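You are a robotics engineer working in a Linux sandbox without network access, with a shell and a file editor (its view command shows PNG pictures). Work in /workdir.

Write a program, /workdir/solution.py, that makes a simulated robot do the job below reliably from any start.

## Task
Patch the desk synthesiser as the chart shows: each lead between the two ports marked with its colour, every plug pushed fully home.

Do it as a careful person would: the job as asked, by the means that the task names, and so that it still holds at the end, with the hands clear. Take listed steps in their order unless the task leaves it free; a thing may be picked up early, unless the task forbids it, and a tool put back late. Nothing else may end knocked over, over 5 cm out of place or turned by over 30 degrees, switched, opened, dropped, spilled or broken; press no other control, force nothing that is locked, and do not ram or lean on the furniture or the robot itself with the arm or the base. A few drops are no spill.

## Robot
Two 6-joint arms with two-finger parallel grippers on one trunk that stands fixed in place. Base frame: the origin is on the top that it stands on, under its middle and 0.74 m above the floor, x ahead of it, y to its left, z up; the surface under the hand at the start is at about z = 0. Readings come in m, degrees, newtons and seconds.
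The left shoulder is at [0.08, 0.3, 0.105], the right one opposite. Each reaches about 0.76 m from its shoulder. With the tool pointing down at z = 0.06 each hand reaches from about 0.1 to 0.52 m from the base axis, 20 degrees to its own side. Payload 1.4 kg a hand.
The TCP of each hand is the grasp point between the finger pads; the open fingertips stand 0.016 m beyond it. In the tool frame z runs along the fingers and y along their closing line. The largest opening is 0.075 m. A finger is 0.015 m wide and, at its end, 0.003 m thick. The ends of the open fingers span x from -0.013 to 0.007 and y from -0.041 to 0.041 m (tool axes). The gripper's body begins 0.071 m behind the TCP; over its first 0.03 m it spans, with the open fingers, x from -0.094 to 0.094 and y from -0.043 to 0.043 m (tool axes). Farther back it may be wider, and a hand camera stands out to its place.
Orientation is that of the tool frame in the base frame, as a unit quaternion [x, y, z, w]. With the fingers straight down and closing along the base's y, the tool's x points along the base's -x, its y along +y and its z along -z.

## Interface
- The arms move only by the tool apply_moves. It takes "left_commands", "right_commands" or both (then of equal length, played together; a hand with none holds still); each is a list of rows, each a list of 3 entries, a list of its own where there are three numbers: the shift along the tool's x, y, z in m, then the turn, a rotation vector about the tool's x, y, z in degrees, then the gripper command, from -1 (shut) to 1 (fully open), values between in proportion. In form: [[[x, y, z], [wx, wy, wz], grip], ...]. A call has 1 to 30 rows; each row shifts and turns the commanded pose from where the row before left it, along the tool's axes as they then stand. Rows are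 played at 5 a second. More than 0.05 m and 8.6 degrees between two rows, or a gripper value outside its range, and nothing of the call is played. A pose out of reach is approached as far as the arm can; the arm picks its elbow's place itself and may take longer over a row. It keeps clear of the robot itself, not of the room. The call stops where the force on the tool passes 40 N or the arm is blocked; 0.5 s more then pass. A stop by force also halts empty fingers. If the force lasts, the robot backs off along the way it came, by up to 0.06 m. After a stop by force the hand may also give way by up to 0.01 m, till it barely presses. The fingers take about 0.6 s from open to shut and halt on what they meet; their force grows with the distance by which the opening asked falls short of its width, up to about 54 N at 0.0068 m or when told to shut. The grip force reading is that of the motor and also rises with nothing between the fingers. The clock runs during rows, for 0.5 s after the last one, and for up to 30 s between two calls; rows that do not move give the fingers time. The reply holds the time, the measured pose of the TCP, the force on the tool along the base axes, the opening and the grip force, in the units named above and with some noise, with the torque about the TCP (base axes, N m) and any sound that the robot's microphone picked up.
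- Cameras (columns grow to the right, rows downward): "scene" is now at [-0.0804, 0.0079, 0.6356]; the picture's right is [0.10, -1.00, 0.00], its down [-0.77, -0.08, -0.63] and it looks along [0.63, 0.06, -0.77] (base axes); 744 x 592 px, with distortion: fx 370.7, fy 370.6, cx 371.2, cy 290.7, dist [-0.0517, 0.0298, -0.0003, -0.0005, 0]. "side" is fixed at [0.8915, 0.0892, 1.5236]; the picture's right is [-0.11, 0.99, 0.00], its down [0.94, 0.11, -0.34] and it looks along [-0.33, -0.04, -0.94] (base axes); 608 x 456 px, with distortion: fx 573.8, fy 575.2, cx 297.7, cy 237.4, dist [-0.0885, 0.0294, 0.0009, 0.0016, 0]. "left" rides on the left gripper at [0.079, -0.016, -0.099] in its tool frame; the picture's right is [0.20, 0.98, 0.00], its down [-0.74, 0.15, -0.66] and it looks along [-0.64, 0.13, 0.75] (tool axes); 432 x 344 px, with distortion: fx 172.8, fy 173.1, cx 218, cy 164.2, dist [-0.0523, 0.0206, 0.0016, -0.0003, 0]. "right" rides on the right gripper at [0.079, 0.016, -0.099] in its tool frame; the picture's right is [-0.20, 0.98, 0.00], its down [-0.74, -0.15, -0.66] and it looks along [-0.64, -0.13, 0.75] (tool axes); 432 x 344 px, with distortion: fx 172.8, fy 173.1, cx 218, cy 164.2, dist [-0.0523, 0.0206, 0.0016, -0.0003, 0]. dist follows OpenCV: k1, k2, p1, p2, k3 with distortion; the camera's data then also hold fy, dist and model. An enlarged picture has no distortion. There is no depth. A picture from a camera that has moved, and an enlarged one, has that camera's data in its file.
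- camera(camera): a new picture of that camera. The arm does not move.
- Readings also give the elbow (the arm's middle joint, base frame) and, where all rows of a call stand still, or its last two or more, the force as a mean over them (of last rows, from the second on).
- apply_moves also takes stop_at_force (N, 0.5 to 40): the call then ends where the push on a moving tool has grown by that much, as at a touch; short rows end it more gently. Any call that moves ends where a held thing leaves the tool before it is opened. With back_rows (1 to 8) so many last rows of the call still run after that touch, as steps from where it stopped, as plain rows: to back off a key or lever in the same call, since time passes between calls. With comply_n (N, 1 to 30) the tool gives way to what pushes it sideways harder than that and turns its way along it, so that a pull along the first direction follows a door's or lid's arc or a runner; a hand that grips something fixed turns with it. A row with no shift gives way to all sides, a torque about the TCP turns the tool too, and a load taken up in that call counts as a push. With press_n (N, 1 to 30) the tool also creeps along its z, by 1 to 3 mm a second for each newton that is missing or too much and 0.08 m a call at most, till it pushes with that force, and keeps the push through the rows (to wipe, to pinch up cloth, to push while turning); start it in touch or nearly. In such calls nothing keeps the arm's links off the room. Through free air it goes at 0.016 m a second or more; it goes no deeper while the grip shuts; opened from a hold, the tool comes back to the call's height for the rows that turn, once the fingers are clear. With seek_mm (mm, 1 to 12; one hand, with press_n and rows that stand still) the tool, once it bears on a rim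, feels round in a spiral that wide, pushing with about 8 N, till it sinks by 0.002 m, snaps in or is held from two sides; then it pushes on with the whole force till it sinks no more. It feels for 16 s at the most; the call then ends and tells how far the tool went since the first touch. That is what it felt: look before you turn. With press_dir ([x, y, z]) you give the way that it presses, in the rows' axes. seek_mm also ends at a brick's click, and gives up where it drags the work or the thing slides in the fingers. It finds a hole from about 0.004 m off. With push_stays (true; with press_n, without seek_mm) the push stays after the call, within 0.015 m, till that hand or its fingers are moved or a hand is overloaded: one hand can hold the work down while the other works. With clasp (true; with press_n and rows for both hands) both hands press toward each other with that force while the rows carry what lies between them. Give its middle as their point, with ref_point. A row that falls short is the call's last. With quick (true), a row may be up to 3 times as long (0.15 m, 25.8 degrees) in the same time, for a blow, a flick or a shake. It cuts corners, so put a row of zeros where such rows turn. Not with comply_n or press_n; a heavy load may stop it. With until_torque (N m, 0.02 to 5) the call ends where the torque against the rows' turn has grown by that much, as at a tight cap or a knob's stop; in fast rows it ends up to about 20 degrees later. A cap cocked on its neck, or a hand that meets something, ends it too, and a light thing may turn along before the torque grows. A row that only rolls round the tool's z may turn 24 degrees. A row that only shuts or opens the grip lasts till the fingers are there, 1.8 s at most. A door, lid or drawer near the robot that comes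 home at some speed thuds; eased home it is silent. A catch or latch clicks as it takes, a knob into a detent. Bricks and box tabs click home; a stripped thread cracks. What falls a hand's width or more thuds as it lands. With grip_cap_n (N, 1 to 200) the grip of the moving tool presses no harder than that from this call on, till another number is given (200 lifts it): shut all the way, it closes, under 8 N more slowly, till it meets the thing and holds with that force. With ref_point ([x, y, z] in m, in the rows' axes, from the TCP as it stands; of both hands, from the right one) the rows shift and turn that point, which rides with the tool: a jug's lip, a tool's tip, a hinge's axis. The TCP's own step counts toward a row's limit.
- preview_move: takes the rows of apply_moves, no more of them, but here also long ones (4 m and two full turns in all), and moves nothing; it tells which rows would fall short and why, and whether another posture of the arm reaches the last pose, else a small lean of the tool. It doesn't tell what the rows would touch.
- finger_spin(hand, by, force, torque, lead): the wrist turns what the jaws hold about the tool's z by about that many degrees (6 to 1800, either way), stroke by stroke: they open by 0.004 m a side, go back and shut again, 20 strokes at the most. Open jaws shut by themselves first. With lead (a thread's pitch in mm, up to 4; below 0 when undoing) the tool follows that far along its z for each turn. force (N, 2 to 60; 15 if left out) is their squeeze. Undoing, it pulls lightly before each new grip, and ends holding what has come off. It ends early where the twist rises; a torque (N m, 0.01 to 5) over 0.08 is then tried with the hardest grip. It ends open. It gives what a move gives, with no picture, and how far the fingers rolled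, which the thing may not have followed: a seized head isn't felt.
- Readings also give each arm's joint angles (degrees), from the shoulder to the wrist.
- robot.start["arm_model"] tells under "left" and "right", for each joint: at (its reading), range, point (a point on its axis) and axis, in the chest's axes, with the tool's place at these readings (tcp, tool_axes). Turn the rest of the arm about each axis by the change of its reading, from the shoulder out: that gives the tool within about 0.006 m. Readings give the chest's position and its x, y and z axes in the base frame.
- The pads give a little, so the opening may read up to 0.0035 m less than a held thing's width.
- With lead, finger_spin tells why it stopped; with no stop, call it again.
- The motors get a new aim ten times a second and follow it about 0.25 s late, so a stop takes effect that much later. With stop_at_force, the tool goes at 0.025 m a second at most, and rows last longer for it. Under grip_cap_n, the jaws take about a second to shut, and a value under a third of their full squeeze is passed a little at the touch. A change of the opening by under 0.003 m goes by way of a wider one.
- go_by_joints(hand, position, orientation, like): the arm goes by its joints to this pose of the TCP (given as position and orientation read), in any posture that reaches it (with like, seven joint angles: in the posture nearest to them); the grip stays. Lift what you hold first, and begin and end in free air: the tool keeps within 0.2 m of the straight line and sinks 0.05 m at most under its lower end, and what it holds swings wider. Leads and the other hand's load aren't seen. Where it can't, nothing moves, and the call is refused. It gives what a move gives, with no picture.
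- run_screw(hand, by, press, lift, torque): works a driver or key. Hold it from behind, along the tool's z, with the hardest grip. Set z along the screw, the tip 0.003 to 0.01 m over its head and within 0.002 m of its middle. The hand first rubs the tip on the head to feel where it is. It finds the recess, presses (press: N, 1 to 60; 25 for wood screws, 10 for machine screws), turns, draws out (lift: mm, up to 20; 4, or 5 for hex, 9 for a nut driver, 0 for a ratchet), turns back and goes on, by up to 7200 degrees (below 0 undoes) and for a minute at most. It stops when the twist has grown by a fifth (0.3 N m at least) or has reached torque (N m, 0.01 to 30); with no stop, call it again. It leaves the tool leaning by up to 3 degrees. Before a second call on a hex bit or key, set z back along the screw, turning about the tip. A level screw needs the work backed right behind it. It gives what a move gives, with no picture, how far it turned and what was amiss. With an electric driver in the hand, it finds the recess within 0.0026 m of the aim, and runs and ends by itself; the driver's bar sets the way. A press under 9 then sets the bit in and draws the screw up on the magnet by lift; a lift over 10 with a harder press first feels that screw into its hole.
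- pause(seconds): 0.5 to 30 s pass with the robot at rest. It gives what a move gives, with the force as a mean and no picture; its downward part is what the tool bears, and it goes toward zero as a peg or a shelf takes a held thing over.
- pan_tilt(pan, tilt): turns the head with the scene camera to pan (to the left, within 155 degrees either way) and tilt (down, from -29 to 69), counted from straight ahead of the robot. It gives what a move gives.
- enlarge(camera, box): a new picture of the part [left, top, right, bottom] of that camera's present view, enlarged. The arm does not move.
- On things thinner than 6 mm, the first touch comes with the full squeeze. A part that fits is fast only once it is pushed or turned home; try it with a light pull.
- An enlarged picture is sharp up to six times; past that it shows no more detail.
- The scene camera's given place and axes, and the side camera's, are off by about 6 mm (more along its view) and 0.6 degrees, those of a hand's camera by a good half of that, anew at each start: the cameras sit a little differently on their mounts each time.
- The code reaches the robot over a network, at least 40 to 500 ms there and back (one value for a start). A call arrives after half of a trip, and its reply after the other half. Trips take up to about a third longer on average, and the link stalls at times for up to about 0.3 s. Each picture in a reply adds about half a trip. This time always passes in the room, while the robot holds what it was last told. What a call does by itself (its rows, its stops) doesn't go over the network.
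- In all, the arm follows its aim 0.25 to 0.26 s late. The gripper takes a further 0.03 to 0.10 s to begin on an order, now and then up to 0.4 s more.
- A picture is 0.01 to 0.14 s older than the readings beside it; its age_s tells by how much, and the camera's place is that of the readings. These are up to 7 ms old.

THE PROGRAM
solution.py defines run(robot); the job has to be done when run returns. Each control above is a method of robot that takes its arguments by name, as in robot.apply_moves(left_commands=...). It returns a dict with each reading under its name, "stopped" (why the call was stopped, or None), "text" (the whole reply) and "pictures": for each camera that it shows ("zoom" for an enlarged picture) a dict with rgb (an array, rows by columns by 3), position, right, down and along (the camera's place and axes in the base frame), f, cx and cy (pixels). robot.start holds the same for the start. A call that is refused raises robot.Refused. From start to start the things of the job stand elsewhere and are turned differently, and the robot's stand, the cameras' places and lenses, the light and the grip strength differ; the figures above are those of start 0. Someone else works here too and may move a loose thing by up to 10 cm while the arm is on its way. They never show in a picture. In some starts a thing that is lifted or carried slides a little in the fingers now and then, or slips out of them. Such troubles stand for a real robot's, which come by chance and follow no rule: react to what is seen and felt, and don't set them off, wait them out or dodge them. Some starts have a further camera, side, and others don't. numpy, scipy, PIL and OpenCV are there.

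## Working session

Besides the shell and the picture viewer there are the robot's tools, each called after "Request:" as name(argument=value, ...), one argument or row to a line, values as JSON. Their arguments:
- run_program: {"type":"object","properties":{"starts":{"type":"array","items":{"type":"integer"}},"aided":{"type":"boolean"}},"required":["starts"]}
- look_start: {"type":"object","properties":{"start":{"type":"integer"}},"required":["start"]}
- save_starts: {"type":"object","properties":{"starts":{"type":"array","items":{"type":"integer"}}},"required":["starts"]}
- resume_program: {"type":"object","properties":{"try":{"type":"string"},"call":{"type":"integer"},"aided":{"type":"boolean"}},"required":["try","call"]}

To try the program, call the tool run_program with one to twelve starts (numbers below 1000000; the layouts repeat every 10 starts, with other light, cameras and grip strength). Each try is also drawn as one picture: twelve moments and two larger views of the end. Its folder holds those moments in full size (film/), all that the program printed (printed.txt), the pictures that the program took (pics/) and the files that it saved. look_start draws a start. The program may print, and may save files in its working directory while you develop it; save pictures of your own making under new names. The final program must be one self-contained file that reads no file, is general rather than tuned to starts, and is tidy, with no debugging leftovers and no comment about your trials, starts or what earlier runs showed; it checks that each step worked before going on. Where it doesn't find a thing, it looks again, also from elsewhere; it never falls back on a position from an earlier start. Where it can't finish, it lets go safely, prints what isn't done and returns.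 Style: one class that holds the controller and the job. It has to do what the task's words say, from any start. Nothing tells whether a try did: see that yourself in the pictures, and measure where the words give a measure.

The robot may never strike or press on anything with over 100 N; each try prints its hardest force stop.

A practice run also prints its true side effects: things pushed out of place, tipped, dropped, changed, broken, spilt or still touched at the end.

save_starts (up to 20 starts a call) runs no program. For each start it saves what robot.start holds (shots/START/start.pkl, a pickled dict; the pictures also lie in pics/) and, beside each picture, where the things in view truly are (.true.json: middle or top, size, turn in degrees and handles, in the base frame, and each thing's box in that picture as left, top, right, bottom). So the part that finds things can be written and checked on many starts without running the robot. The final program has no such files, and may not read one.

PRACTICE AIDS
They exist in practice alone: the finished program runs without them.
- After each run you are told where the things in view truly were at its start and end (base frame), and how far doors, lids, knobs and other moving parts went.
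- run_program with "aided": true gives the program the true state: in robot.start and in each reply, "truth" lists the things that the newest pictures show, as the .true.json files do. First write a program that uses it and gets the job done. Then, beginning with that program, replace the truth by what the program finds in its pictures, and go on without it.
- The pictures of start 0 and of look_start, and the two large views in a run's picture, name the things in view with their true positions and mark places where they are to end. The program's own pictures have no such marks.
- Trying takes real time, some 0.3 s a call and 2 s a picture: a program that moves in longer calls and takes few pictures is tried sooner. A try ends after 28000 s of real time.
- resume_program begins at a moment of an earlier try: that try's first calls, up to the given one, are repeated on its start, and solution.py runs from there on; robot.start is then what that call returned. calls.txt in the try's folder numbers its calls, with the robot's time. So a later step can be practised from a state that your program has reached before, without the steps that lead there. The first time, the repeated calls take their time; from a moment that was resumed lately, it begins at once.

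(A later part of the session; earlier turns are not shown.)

Request:
run_program(
  starts=[7069,1205,1215,1225,1201,1211,1202,1203,1204,1206,1207,1208],
  aided=true,
)

```text
start 7069: the program ran to its end; ended at 107 s after 56 calls; force stops 0; side effects: none; picture: runs/042_start7069/film.png
truly, at the start (base frame, m): green synthesiser lead middle [0.348, -0.496, 0.003]; green patch plug middle [0.443, -0.437, 0.007], turned 86.0 degrees; green patch plug middle [0.459, -0.482, 0.007], turned -46.0 degrees; red synthesiser lead middle [0.518, -0.301, 0.012]; red patch plug middle [0.494, -0.192, 0.016], turned 155.0 degrees; red patch plug middle [0.542, -0.192, 0.016], turned 25.0 degrees; yellow synthesiser lead middle [0.398, -0.301, 0.012]; yellow patch plug middle [0.374, -0.192, 0.016], turned 148.0 degrees; yellow patch plug middle [0.422, -0.192, 0.016], turned 32.0 degrees; blue synthesiser lead middle [0.518, 0.341, 0.012]; blue patch plug middle [0.542, 0.232, 0.016], turned -24.0 degrees; blue patch plug middle [0.494, 0.232, 0.016], turned -149.0 degrees; white synthesiser lead middle [0.142, 0.507, 0.003]; white patch plug middle [0.253, 0.497, 0.007], turned 49.0 degrees; white patch plug middle [0.239, 0.452, 0.007], turned -83.0 degrees; orange synthesiser lead middle [0.398, 0.341, 0.012]
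truly, at the end (base frame, m): green synthesiser lead middle [0.348, -0.496, 0.003]; green patch plug middle [0.443, -0.437, 0.007], turned 86.0 degrees; green patch plug middle [0.459, -0.482, 0.007], turned -46.0 degrees; red synthesiser lead middle [0.518, -0.301, 0.012]; red patch plug middle [0.494, -0.192, 0.016], turned 155.0 degrees; red patch plug middle [0.542, -0.192, 0.016], turned 25.0 degrees; yellow synthesiser lead middle [0.398, -0.301, 0.012]; yellow patch plug middle [0.374, -0.192, 0.016], turned 148.0 degrees; yellow patch plug middle [0.422, -0.192, 0.016], turned 32.0 degrees; blue synthesiser lead middle [0.518, 0.341, 0.012]; blue patch plug middle [0.542, 0.232, 0.016], turned -24.0 degrees; blue patch plug middle [0.494, 0.232, 0.016], turned -149.0 degrees; white synthesiser lead middle [0.142, 0.507, 0.003]; white patch plug middle [0.253, 0.497, 0.007], turned 49.0 degrees; white patch plug middle [0.239, 0.452, 0.007], turned -83.0 degrees; orange synthesiser lead middle [0.398, 0.341, 0.012]
OK [[4], [21, 36], [41]] [0.456 0.018] [array([ 8., -5., -1.]), array([18., -0., -2.])] [[5, 6], [2, 12], [8, 9], [1, 3], [10, 13], [7, 14]] b++ g+- y++ r++ w++ o++

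start 1205: the program ran to its end; ended at 100 s after 54 calls; force stops 0; side effects: none; picture: runs/042_start1205/film.png
truly, at the start (base frame, m): green synthesiser lead middle [0.14, -0.508, 0.003]; green patch plug middle [0.247, -0.541, 0.007], turned 37.0 degrees; green patch plug middle [0.223, -0.583, 0.007], turned -95.0 degrees; red synthesiser lead middle [0.518, -0.401, 0.012]; red patch plug middle [0.494, -0.292, 0.016], turned 155.0 degrees; red patch plug middle [0.542, -0.292, 0.016], turned 25.0 degrees; yellow synthesiser lead middle [0.398, -0.401, 0.012]; yellow patch plug middle [0.374, -0.292, 0.016], turned 148.0 degrees; yellow patch plug middle [0.422, -0.292, 0.016], turned 32.0 degrees; blue synthesiser lead middle [0.518, 0.241, 0.012]; blue patch plug middle [0.542, 0.132, 0.016], turned -24.0 degrees; blue patch plug middle [0.494, 0.132, 0.016], turned -149.0 degrees; white synthesiser lead middle [0.306, 0.388, 0.003]; white patch plug middle [0.416, 0.404, 0.007], turned 63.0 degrees; white patch plug middle [0.413, 0.356, 0.007], turned -70.0 degrees; orange synthesiser lead middle [0.398, 0.241, 0.012]
truly, at the end (base frame, m): green synthesiser lead middle [0.14, -0.508, 0.003]; green patch plug middle [0.247, -0.541, 0.007], turned 37.0 degrees; green patch plug middle [0.223, -0.583, 0.007], turned -95.0 degrees; red synthesiser lead middle [0.518, -0.401, 0.012]; red patch plug middle [0.494, -0.292, 0.016], turned 155.0 degrees; red patch plug middle [0.542, -0.292, 0.016], turned 25.0 degrees; yellow synthesiser lead middle [0.398, -0.401, 0.012]; yellow patch plug middle [0.374, -0.292, 0.016], turned 148.0 degrees; yellow patch plug middle [0.422, -0.292, 0.016], turned 32.0 degrees; blue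 synthesiser lead middle [0.518, 0.241, 0.012]; blue patch plug middle [0.542, 0.132, 0.016], turned -24.0 degrees; blue patch plug middle [0.494, 0.132, 0.016], turned -149.0 degrees; white synthesiser lead middle [0.306, 0.388, 0.003]; white patch plug middle [0.416, 0.404, 0.007], turned 63.0 degrees; white patch plug middle [0.413, 0.356, 0.007], turned -70.0 degrees; orange synthesiser lead middle [0.398, 0.241, 0.012]
OK [[4], [20, 35], [40]] [ 0.453 -0.079] [array([22.,  2., -4.]), array([-8., -0.,  2.])] [[5, 6], [2, 12], [8, 9], [1, 3], [10, 13], [7, 14]] b++ g+- y++ r++ w++ o++

start 1215: the program ran to its end; ended at 92 s after 54 calls; force stops 0; side effects: none; picture: runs/042_start1215/film.png
truly, at the start (base frame, m): green synthesiser lead middle [0.14, -0.508, 0.003]; green patch plug middle [0.247, -0.541, 0.007], turned 37.0 degrees; green patch plug middle [0.223, -0.583, 0.007], turned -95.0 degrees; red synthesiser lead middle [0.518, -0.401, 0.012]; red patch plug middle [0.494, -0.292, 0.016], turned 155.0 degrees; red patch plug middle [0.542, -0.292, 0.016], turned 25.0 degrees; yellow synthesiser lead middle [0.398, -0.401, 0.012]; yellow patch plug middle [0.374, -0.292, 0.016], turned 148.0 degrees; yellow patch plug middle [0.422, -0.292, 0.016], turned 32.0 degrees; blue synthesiser lead middle [0.518, 0.241, 0.012]; blue patch plug middle [0.542, 0.132, 0.016], turned -24.0 degrees; blue patch plug middle [0.494, 0.132, 0.016], turned -149.0 degrees; white synthesiser lead middle [0.306, 0.388, 0.003]; white patch plug middle [0.416, 0.404, 0.007], turned 63.0 degrees; white patch plug middle [0.413, 0.356, 0.007], turned -70.0 degrees; orange synthesiser lead middle [0.398, 0.241, 0.012]
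truly, at the end (base frame, m): green synthesiser lead middle [0.14, -0.508, 0.003]; green patch plug middle [0.247, -0.541, 0.007], turned 37.0 degrees; green patch plug middle [0.223, -0.583, 0.007], turned -95.0 degrees; red synthesiser lead middle [0.518, -0.401, 0.012]; red patch plug middle [0.494, -0.292, 0.016], turned 155.0 degrees; red patch plug middle [0.542, -0.292, 0.016], turned 25.0 degrees; yellow synthesiser lead middle [0.398, -0.401, 0.012]; yellow patch plug middle [0.374, -0.292, 0.016], turned 148.0 degrees; yellow patch plug middle [0.422, -0.292, 0.016], turned 32.0 degrees; blue synthesiser lead middle [0.518, 0.241, 0.012]; blue patch plug middle [0.542, 0.132, 0.016], turned -24.0 degrees; blue patch plug middle [0.494, 0.132, 0.016], turned -149.0 degrees; white synthesiser lead middle [0.306, 0.388, 0.003]; white patch plug middle [0.416, 0.404, 0.007], turned 63.0 degrees; white patch plug middle [0.413, 0.356, 0.007], turned -70.0 degrees; orange synthesiser lead middle [0.398, 0.241, 0.012]
OK [[4], [20, 35], [40]] [ 0.449 -0.076] [array([18.,  6., -4.]), array([-13.,   4.,   0.])] [[5, 6], [2, 12], [8, 9], [1, 3], [10, 13], [7, 14]] b++ g+- y++ r++ w++ o++

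start 1225: the program ran to its end; ended at 135 s after 55 calls; force stops 0; side effects: none; picture: runs/042_start1225/film.png
truly, at the start (base frame, m): green synthesiser lead middle [0.14, -0.508, 0.003]; green patch plug middle [0.247, -0.541, 0.007], turned 37.0 degrees; green patch plug middle [0.223, -0.583, 0.007], turned -95.0 degrees; red synthesiser lead middle [0.518, -0.401, 0.012]; red patch plug middle [0.494, -0.292, 0.016], turned 155.0 degrees; red patch plug middle [0.542, -0.292, 0.016], turned 25.0 degrees; yellow synthesiser lead middle [0.398, -0.401, 0.012]; yellow patch plug middle [0.374, -0.292, 0.016], turned 148.0 degrees; yellow patch plug middle [0.422, -0.292, 0.016], turned 32.0 degrees; blue synthesiser lead middle [0.518, 0.241, 0.012]; blue patch plug middle [0.542, 0.132, 0.016], turned -24.0 degrees; blue patch plug middle [0.494, 0.132, 0.016], turned -149.0 degrees; white synthesiser lead middle [0.306, 0.388, 0.003]; white patch plug middle [0.416, 0.404, 0.007], turned 63.0 degrees; white patch plug middle [0.413, 0.356, 0.007], turned -70.0 degrees; orange synthesiser lead middle [0.398, 0.241, 0.012]
truly, at the end (base frame, m): green synthesiser lead middle [0.14, -0.508, 0.003]; green patch plug middle [0.247, -0.541, 0.007], turned 37.0 degrees; green patch plug middle [0.223, -0.583, 0.007], turned -95.0 degrees; red synthesiser lead middle [0.518, -0.401, 0.012]; red patch plug middle [0.494, -0.292, 0.016], turned 155.0 degrees; red patch plug middle [0.542, -0.292, 0.016], turned 25.0 degrees; yellow synthesiser lead middle [0.398, -0.401, 0.012]; yellow patch plug middle [0.374, -0.292, 0.016], turned 148.0 degrees; yellow patch plug middle [0.422, -0.292, 0.016], turned 32.0 degrees; blue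 synthesiser lead middle [0.518, 0.241, 0.012]; blue patch plug middle [0.542, 0.132, 0.016], turned -24.0 degrees; blue patch plug middle [0.494, 0.132, 0.016], turned -149.0 degrees; white synthesiser lead middle [0.306, 0.388, 0.003]; white patch plug middle [0.416, 0.404, 0.007], turned 63.0 degrees; white patch plug middle [0.413, 0.356, 0.007], turned -70.0 degrees; orange synthesiser lead middle [0.398, 0.241, 0.012]
OK [[4], [20, 35], [40]] [ 0.448 -0.091] [array([18., -7., -5.]), array([-15., -12.,   3.])] [[5, 6], [2, 12], [8, 9], [1, 3], [10, 13], [7, 14]] b++ g++ y++ r++ w++ o++

start 1201: the program ran to its end; ended at 127 s after 55 calls; force stops 0; side effects: none; picture: runs/042_start1201/film.png
truly, at the start (base frame, m): green synthesiser lead middle [0.344, -0.442, 0.003]; green patch plug middle [0.454, -0.455, 0.007], turned 47.0 degrees; green patch plug middle [0.439, -0.501, 0.007], turned -85.0 degrees; red synthesiser lead middle [0.522, -0.288, 0.012]; red patch plug middle [0.498, -0.179, 0.016], turned 155.0 degrees; red patch plug middle [0.546, -0.179, 0.016], turned 25.0 degrees; yellow synthesiser lead middle [0.402, -0.288, 0.012]; yellow patch plug middle [0.378, -0.178, 0.016], turned 148.0 degrees; yellow patch plug middle [0.426, -0.178, 0.016], turned 32.0 degrees; blue synthesiser lead middle [0.523, 0.355, 0.012]; blue patch plug middle [0.547, 0.245, 0.016], turned -25.0 degrees; blue patch plug middle [0.499, 0.245, 0.016], turned -149.0 degrees; white synthesiser lead middle [0.342, 0.575, 0.003]; white patch plug middle [0.449, 0.543, 0.007], turned 38.0 degrees; white patch plug middle [0.426, 0.501, 0.007], turned -95.0 degrees; orange synthesiser lead middle [0.403, 0.355, 0.012]
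truly, at the end (base frame, m): green synthesiser lead middle [0.344, -0.442, 0.003]; green patch plug middle [0.454, -0.455, 0.007], turned 47.0 degrees; green patch plug middle [0.439, -0.501, 0.007], turned -85.0 degrees; red synthesiser lead middle [0.522, -0.288, 0.012]; red patch plug middle [0.498, -0.179, 0.016], turned 155.0 degrees; red patch plug middle [0.546, -0.179, 0.016], turned 25.0 degrees; yellow synthesiser lead middle [0.402, -0.288, 0.012]; yellow patch plug middle [0.378, -0.178, 0.016], turned 148.0 degrees; yellow patch plug middle [0.426, -0.178, 0.016], turned 32.0 degrees; blue synthesiser lead middle [0.523, 0.355, 0.012]; blue patch plug middle [0.547, 0.245, 0.016], turned -25.0 degrees; blue patch plug middle [0.499, 0.245, 0.016], turned -149.0 degrees; white synthesiser lead middle [0.342, 0.575, 0.003]; white patch plug middle [0.449, 0.543, 0.007], turned 38.0 degrees; white patch plug middle [0.426, 0.501, 0.007], turned -95.0 degrees; orange synthesiser lead middle [0.403, 0.355, 0.012]
OK [[4], [20, 35], [40]] [0.454 0.032] [array([5., 2., 0.]), array([ 7., -6., -1.])] [[5, 6], [2, 12], [8, 9], [1, 3], [10, 13], [7, 14]] b++ g+- y++ r++ w++ o++

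start 1211: the program ran to its end; ended at 108 s after 55 calls; force stops 0; side effects: none; picture: runs/042_start1211/film.png
truly, at the start (base frame, m): green synthesiser lead middle [0.344, -0.442, 0.003]; green patch plug middle [0.454, -0.455, 0.007], turned 47.0 degrees; green patch plug middle [0.439, -0.501, 0.007], turned -85.0 degrees; red synthesiser lead middle [0.522, -0.288, 0.012]; red patch plug middle [0.498, -0.179, 0.016], turned 155.0 degrees; red patch plug middle [0.546, -0.179, 0.016], turned 25.0 degrees; yellow synthesiser lead middle [0.402, -0.288, 0.012]; yellow patch plug middle [0.378, -0.178, 0.016], turned 148.0 degrees; yellow patch plug middle [0.426, -0.178, 0.016], turned 32.0 degrees; blue synthesiser lead middle [0.523, 0.355, 0.012]; blue patch plug middle [0.547, 0.245, 0.016], turned -25.0 degrees; blue patch plug middle [0.499, 0.245, 0.016], turned -149.0 degrees; white synthesiser lead middle [0.342, 0.575, 0.003]; white patch plug middle [0.449, 0.543, 0.007], turned 38.0 degrees; white patch plug middle [0.426, 0.501, 0.007], turned -95.0 degrees; orange synthesiser lead middle [0.403, 0.355, 0.012]
truly, at the end (base frame, m): green synthesiser lead middle [0.344, -0.442, 0.003]; green patch plug middle [0.454, -0.455, 0.007], turned 47.0 degrees; green patch plug middle [0.439, -0.501, 0.007], turned -85.0 degrees; red synthesiser lead middle [0.522, -0.288, 0.012]; red patch plug middle [0.498, -0.179, 0.016], turned 155.0 degrees; red patch plug middle [0.546, -0.179, 0.016], turned 25.0 degrees; yellow synthesiser lead middle [0.402, -0.288, 0.012]; yellow patch plug middle [0.378, -0.178, 0.016], turned 148.0 degrees; yellow patch plug middle [0.426, -0.178, 0.016], turned 32.0 degrees; blue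 synthesiser lead middle [0.523, 0.355, 0.012]; blue patch plug middle [0.547, 0.245, 0.016], turned -25.0 degrees; blue patch plug middle [0.499, 0.245, 0.016], turned -149.0 degrees; white synthesiser lead middle [0.342, 0.575, 0.003]; white patch plug middle [0.449, 0.543, 0.007], turned 38.0 degrees; white patch plug middle [0.426, 0.501, 0.007], turned -95.0 degrees; orange synthesiser lead middle [0.403, 0.355, 0.012]
OK [[4], [20, 35], [40]] [0.453 0.041] [array([ 2.,  9., -1.]), array([ 9.,  1., -2.])] [[5, 6], [2, 12], [8, 9], [1, 3], [10, 13], [7, 14]] b++ g+- y++ r++ w++ o++

start 1202: the program ran to its end; ended at 101 s after 56 calls; force stops 0; side effects: none; picture: runs/042_start1202/film.png
truly, at the start (base frame, m): green synthesiser lead middle [0.222, -0.467, 0.003]; green patch plug middle [0.334, -0.466, 0.007], turned 54.0 degrees; green patch plug middle [0.324, -0.513, 0.007], turned -78.0 degrees; red synthesiser lead middle [0.518, -0.301, 0.012]; red patch plug middle [0.494, -0.192, 0.016], turned 155.0 degrees; red patch plug middle [0.542, -0.192, 0.016], turned 25.0 degrees; yellow synthesiser lead middle [0.398, -0.301, 0.012]; yellow patch plug middle [0.374, -0.192, 0.016], turned 148.0 degrees; yellow patch plug middle [0.422, -0.192, 0.016], turned 32.0 degrees; blue synthesiser lead middle [0.518, 0.341, 0.012]; blue patch plug middle [0.542, 0.232, 0.016], turned -24.0 degrees; blue patch plug middle [0.494, 0.232, 0.016], turned -149.0 degrees; white synthesiser lead middle [0.29, 0.57, 0.003]; white patch plug middle [0.401, 0.562, 0.007], turned 50.0 degrees; white patch plug middle [0.388, 0.516, 0.007], turned -82.0 degrees; orange synthesiser lead middle [0.398, 0.341, 0.012]
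truly, at the end (base frame, m): green synthesiser lead middle [0.222, -0.467, 0.003]; green patch plug middle [0.334, -0.466, 0.007], turned 54.0 degrees; green patch plug middle [0.324, -0.513, 0.007], turned -78.0 degrees; red synthesiser lead middle [0.518, -0.301, 0.012]; red patch plug middle [0.494, -0.192, 0.016], turned 155.0 degrees; red patch plug middle [0.542, -0.192, 0.016], turned 25.0 degrees; yellow synthesiser lead middle [0.398, -0.301, 0.012]; yellow patch plug middle [0.374, -0.192, 0.016], turned 148.0 degrees; yellow patch plug middle [0.422, -0.192, 0.016], turned 32.0 degrees; blue synthesiser lead middle [0.518, 0.341, 0.012]; blue patch plug middle [0.542, 0.232, 0.016], turned -24.0 degrees; blue patch plug middle [0.494, 0.232, 0.016], turned -149.0 degrees; white synthesiser lead middle [0.29, 0.57, 0.003]; white patch plug middle [0.401, 0.562, 0.007], turned 50.0 degrees; white patch plug middle [0.388, 0.516, 0.007], turned -82.0 degrees; orange synthesiser lead middle [0.398, 0.341, 0.012]
OK [[4], [21, 36], [41]] [0.46  0.021] [array([11.,  2.,  0.]), array([16., -4., -1.])] [[5, 6], [2, 12], [8, 9], [1, 3], [10, 13], [7, 14]] b++ g++ y++ r++ w++ o++

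start 1203: the program ran to its end; ended at 136 s after 65 calls; force stops 0; side effects: none; picture: runs/042_start1203/film.png
truly, at the start (base frame, m): green synthesiser lead middle [0.221, -0.539, 0.003]; green patch plug middle [0.299, -0.46, 0.007], turned 100.0 degrees; green patch plug middle [0.325, -0.5, 0.007], turned -32.0 degrees; red synthesiser lead middle [0.518, -0.301, 0.012]; red patch plug middle [0.494, -0.192, 0.016], turned 155.0 degrees; red patch plug middle [0.542, -0.192, 0.016], turned 25.0 degrees; yellow synthesiser lead middle [0.398, -0.301, 0.012]; yellow patch plug middle [0.374, -0.192, 0.016], turned 148.0 degrees; yellow patch plug middle [0.422, -0.192, 0.016], turned 32.0 degrees; blue synthesiser lead middle [0.518, 0.341, 0.012]; blue patch plug middle [0.542, 0.232, 0.016], turned -24.0 degrees; blue patch plug middle [0.494, 0.232, 0.016], turned -149.0 degrees; white synthesiser lead middle [0.095, 0.46, 0.003]; white patch plug middle [0.194, 0.514, 0.007], turned 82.0 degrees; white patch plug middle [0.207, 0.467, 0.007], turned -50.0 degrees; orange synthesiser lead middle [0.398, 0.341, 0.012]
truly, at the end (base frame, m): green synthesiser lead middle [0.221, -0.539, 0.003]; green patch plug middle [0.299, -0.46, 0.007], turned 100.0 degrees; green patch plug middle [0.325, -0.5, 0.007], turned -32.0 degrees; red synthesiser lead middle [0.518, -0.301, 0.012]; red patch plug middle [0.494, -0.192, 0.016], turned 155.0 degrees; red patch plug middle [0.542, -0.192, 0.016], turned 25.0 degrees; yellow synthesiser lead middle [0.398, -0.301, 0.012]; yellow patch plug middle [0.374, -0.192, 0.016], turned 148.0 degrees; yellow patch plug middle [0.422, -0.192, 0.016], turned 32.0 degrees; blue synthesiser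 lead middle [0.518, 0.341, 0.012]; blue patch plug middle [0.542, 0.232, 0.016], turned -24.0 degrees; blue patch plug middle [0.494, 0.232, 0.016], turned -149.0 degrees; white synthesiser lead middle [0.095, 0.46, 0.003]; white patch plug middle [0.194, 0.514, 0.007], turned 82.0 degrees; white patch plug middle [0.207, 0.467, 0.007], turned -50.0 degrees; orange synthesiser lead middle [0.398, 0.341, 0.012]
OK [[4], [20, 35], [40]] [0.446 0.03 ] [array([ 5.,  9., -2.]), array([-5.,  6., -1.])] [[5, 6], [2, 12], [8, 9], [1, 3], [10, 13], [7, 14]] b++ g++ y++ r++ w++ o++

start 1204: the program ran to its end; ended at 116 s after 56 calls; force stops 0; side effects: none; picture: runs/042_start1204/film.png
truly, at the start (base frame, m): green synthesiser lead middle [0.163, -0.514, 0.003]; green patch plug middle [0.258, -0.456, 0.007], turned 86.0 degrees; green patch plug middle [0.274, -0.501, 0.007], turned -46.0 degrees; red synthesiser lead middle [0.518, -0.301, 0.012]; red patch plug middle [0.494, -0.192, 0.016], turned 155.0 degrees; red patch plug middle [0.542, -0.192, 0.016], turned 25.0 degrees; yellow synthesiser lead middle [0.398, -0.301, 0.012]; yellow patch plug middle [0.374, -0.192, 0.016], turned 148.0 degrees; yellow patch plug middle [0.422, -0.192, 0.016], turned 32.0 degrees; blue synthesiser lead middle [0.518, 0.341, 0.012]; blue patch plug middle [0.542, 0.232, 0.016], turned -24.0 degrees; blue patch plug middle [0.494, 0.232, 0.016], turned -149.0 degrees; white synthesiser lead middle [0.291, 0.515, 0.003]; white patch plug middle [0.402, 0.505, 0.007], turned 49.0 degrees; white patch plug middle [0.388, 0.459, 0.007], turned -84.0 degrees; orange synthesiser lead middle [0.398, 0.341, 0.012]
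truly, at the end (base frame, m): green synthesiser lead middle [0.163, -0.514, 0.003]; green patch plug middle [0.258, -0.456, 0.007], turned 86.0 degrees; green patch plug middle [0.274, -0.501, 0.007], turned -46.0 degrees; red synthesiser lead middle [0.518, -0.301, 0.012]; red patch plug middle [0.494, -0.192, 0.016], turned 155.0 degrees; red patch plug middle [0.542, -0.192, 0.016], turned 25.0 degrees; yellow synthesiser lead middle [0.398, -0.301, 0.012]; yellow patch plug middle [0.374, -0.192, 0.016], turned 148.0 degrees; yellow patch plug middle [0.422, -0.192, 0.016], turned 32.0 degrees; blue synthesiser lead middle [0.518, 0.341, 0.012]; blue patch plug middle [0.542, 0.232, 0.016], turned -24.0 degrees; blue patch plug middle [0.494, 0.232, 0.016], turned -149.0 degrees; white synthesiser lead middle [0.291, 0.515, 0.003]; white patch plug middle [0.402, 0.505, 0.007], turned 49.0 degrees; white patch plug middle [0.388, 0.459, 0.007], turned -84.0 degrees; orange synthesiser lead middle [0.398, 0.341, 0.012]
OK [[4], [21, 36], [41]] [0.452 0.022] [array([-3., -1., -0.]), array([15.,  5., -3.])] [[5, 6], [2, 12], [8, 9], [1, 3], [10, 13], [7, 14]] b++ g++ y++ r++ w++ o++

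start 1206: the program ran to its end; ended at 113 s after 58 calls; force stops 0; side effects: none; picture: runs/042_start1206/film.png
truly, at the start (base frame, m): green synthesiser lead middle [0.288, -0.491, 0.003]; green patch plug middle [0.377, -0.423, 0.007], turned 91.0 degrees; green patch plug middle [0.397, -0.467, 0.007], turned -41.0 degrees; red synthesiser lead middle [0.518, -0.301, 0.012]; red patch plug middle [0.494, -0.192, 0.016], turned 155.0 degrees; red patch plug middle [0.542, -0.192, 0.016], turned 25.0 degrees; yellow synthesiser lead middle [0.398, -0.301, 0.012]; yellow patch plug middle [0.374, -0.192, 0.016], turned 148.0 degrees; yellow patch plug middle [0.422, -0.192, 0.016], turned 32.0 degrees; blue synthesiser lead middle [0.518, 0.341, 0.012]; blue patch plug middle [0.542, 0.232, 0.016], turned -24.0 degrees; blue patch plug middle [0.494, 0.232, 0.016], turned -149.0 degrees; white synthesiser lead middle [0.167, 0.545, 0.003]; white patch plug middle [0.276, 0.523, 0.007], turned 43.0 degrees; white patch plug middle [0.257, 0.479, 0.007], turned -90.0 degrees; orange synthesiser lead middle [0.398, 0.341, 0.012]
truly, at the end (base frame, m): green synthesiser lead middle [0.288, -0.491, 0.003]; green patch plug middle [0.377, -0.423, 0.007], turned 91.0 degrees; green patch plug middle [0.397, -0.467, 0.007], turned -41.0 degrees; red synthesiser lead middle [0.518, -0.301, 0.012]; red patch plug middle [0.494, -0.192, 0.016], turned 155.0 degrees; red patch plug middle [0.542, -0.192, 0.016], turned 25.0 degrees; yellow synthesiser lead middle [0.398, -0.301, 0.012]; yellow patch plug middle [0.374, -0.192, 0.016], turned 148.0 degrees; yellow patch plug middle [0.422, -0.192, 0.016], turned 32.0 degrees; blue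 synthesiser lead middle [0.518, 0.341, 0.012]; blue patch plug middle [0.542, 0.232, 0.016], turned -24.0 degrees; blue patch plug middle [0.494, 0.232, 0.016], turned -149.0 degrees; white synthesiser lead middle [0.167, 0.545, 0.003]; white patch plug middle [0.276, 0.523, 0.007], turned 43.0 degrees; white patch plug middle [0.257, 0.479, 0.007], turned -90.0 degrees; orange synthesiser lead middle [0.398, 0.341, 0.012]
OK [[4], [23, 38], [43]] [0.453 0.012] [array([-12.,  -5.,  -0.]), array([ 1., -7., -4.])] [[5, 6], [2, 12], [8, 9], [1, 3], [10, 13], [7, 14]] b++ g++ y++ r++ w++ o++

start 1207: the program ran to its end; ended at 98 s after 56 calls; force stops 0; side effects: none; picture: runs/042_start1207/film.png
truly, at the start (base frame, m): green synthesiser lead middle [0.321, -0.559, 0.003]; green patch plug middle [0.393, -0.474, 0.007], turned 123.0 degrees; green patch plug middle [0.422, -0.512, 0.007], turned 122.0 degrees; red synthesiser lead middle [0.518, -0.301, 0.012]; red patch plug middle [0.494, -0.192, 0.016], turned 155.0 degrees; red patch plug middle [0.542, -0.192, 0.016], turned 25.0 degrees; yellow synthesiser lead middle [0.398, -0.301, 0.012]; yellow patch plug middle [0.374, -0.192, 0.016], turned 148.0 degrees; yellow patch plug middle [0.422, -0.192, 0.016], turned 32.0 degrees; blue synthesiser lead middle [0.518, 0.341, 0.012]; blue patch plug middle [0.542, 0.232, 0.016], turned -24.0 degrees; blue patch plug middle [0.494, 0.232, 0.016], turned -149.0 degrees; white synthesiser lead middle [0.33, 0.541, 0.003]; white patch plug middle [0.442, 0.538, 0.007], turned 53.0 degrees; white patch plug middle [0.431, 0.491, 0.007], turned -79.0 degrees; orange synthesiser lead middle [0.398, 0.341, 0.012]
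truly, at the end (base frame, m): green synthesiser lead middle [0.321, -0.559, 0.003]; green patch plug middle [0.393, -0.474, 0.007], turned 123.0 degrees; green patch plug middle [0.422, -0.512, 0.007], turned 122.0 degrees; red synthesiser lead middle [0.518, -0.301, 0.012]; red patch plug middle [0.494, -0.192, 0.016], turned 155.0 degrees; red patch plug middle [0.542, -0.192, 0.016], turned 25.0 degrees; yellow synthesiser lead middle [0.398, -0.301, 0.012]; yellow patch plug middle [0.374, -0.192, 0.016], turned 148.0 degrees; yellow patch plug middle [0.422, -0.192, 0.016], turned 32.0 degrees; blue synthesiser lead middle [0.518, 0.341, 0.012]; blue patch plug middle [0.542, 0.232, 0.016], turned -24.0 degrees; blue patch plug middle [0.494, 0.232, 0.016], turned -149.0 degrees; white synthesiser lead middle [0.33, 0.541, 0.003]; white patch plug middle [0.442, 0.538, 0.007], turned 53.0 degrees; white patch plug middle [0.431, 0.491, 0.007], turned -79.0 degrees; orange synthesiser lead middle [0.398, 0.341, 0.012]
OK [[4], [21, 36], [41]] [0.457 0.016] [array([17., -7., -1.]), array([ 7., -4., -2.])] [[5, 6], [2, 12], [8, 9], [1, 3], [10, 13], [7, 14]] b++ g++ y++ r++ w++ o++

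start 1208: the program ran to its end; ended at 115 s after 57 calls; force stops 0; side effects: none; picture: runs/042_start1208/film.png
truly, at the start (base frame, m): green synthesiser lead middle [0.251, -0.436, 0.003]; green patch plug middle [0.363, -0.441, 0.007], turned 51.0 degrees; green patch plug middle [0.35, -0.488, 0.007], turned -81.0 degrees; red synthesiser lead middle [0.518, -0.301, 0.012]; red patch plug middle [0.494, -0.192, 0.016], turned 155.0 degrees; red patch plug middle [0.542, -0.192, 0.016], turned 25.0 degrees; yellow synthesiser lead middle [0.398, -0.301, 0.012]; yellow patch plug middle [0.374, -0.192, 0.016], turned 148.0 degrees; yellow patch plug middle [0.422, -0.192, 0.016], turned 32.0 degrees; blue synthesiser lead middle [0.518, 0.341, 0.012]; blue patch plug middle [0.542, 0.232, 0.016], turned -24.0 degrees; blue patch plug middle [0.494, 0.232, 0.016], turned -149.0 degrees; white synthesiser lead middle [0.307, 0.547, 0.003]; white patch plug middle [0.418, 0.537, 0.007], turned 49.0 degrees; white patch plug middle [0.403, 0.491, 0.007], turned -83.0 degrees; orange synthesiser lead middle [0.398, 0.341, 0.012]
truly, at the end (base frame, m): green synthesiser lead middle [0.251, -0.436, 0.003]; green patch plug middle [0.363, -0.441, 0.007], turned 51.0 degrees; green patch plug middle [0.35, -0.488, 0.007], turned -81.0 degrees; red synthesiser lead middle [0.518, -0.301, 0.012]; red patch plug middle [0.494, -0.192, 0.016], turned 155.0 degrees; red patch plug middle [0.542, -0.192, 0.016], turned 25.0 degrees; yellow synthesiser lead middle [0.398, -0.301, 0.012]; yellow patch plug middle [0.374, -0.192, 0.016], turned 148.0 degrees; yellow patch plug middle [0.422, -0.192, 0.016], turned 32.0 degrees; blue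 synthesiser lead middle [0.518, 0.341, 0.012]; blue patch plug middle [0.542, 0.232, 0.016], turned -24.0 degrees; blue patch plug middle [0.494, 0.232, 0.016], turned -149.0 degrees; white synthesiser lead middle [0.307, 0.547, 0.003]; white patch plug middle [0.418, 0.537, 0.007], turned 49.0 degrees; white patch plug middle [0.403, 0.491, 0.007], turned -83.0 degrees; orange synthesiser lead middle [0.398, 0.341, 0.012]
OK [[4], [22, 37], [42]] [0.449 0.018] [array([-3., -5.,  1.]), array([ 8., -3., -1.])] [[5, 6], [2, 12], [8, 9], [1, 3], [10, 13], [7, 14]] b++ g++ y++ r++ w++ o++
```

```bash
cd /workdir; cat src/[a-z]_*.py > solution.py; cmp solution.py solution_v12.txt && echo restored
```

```text
restored
```

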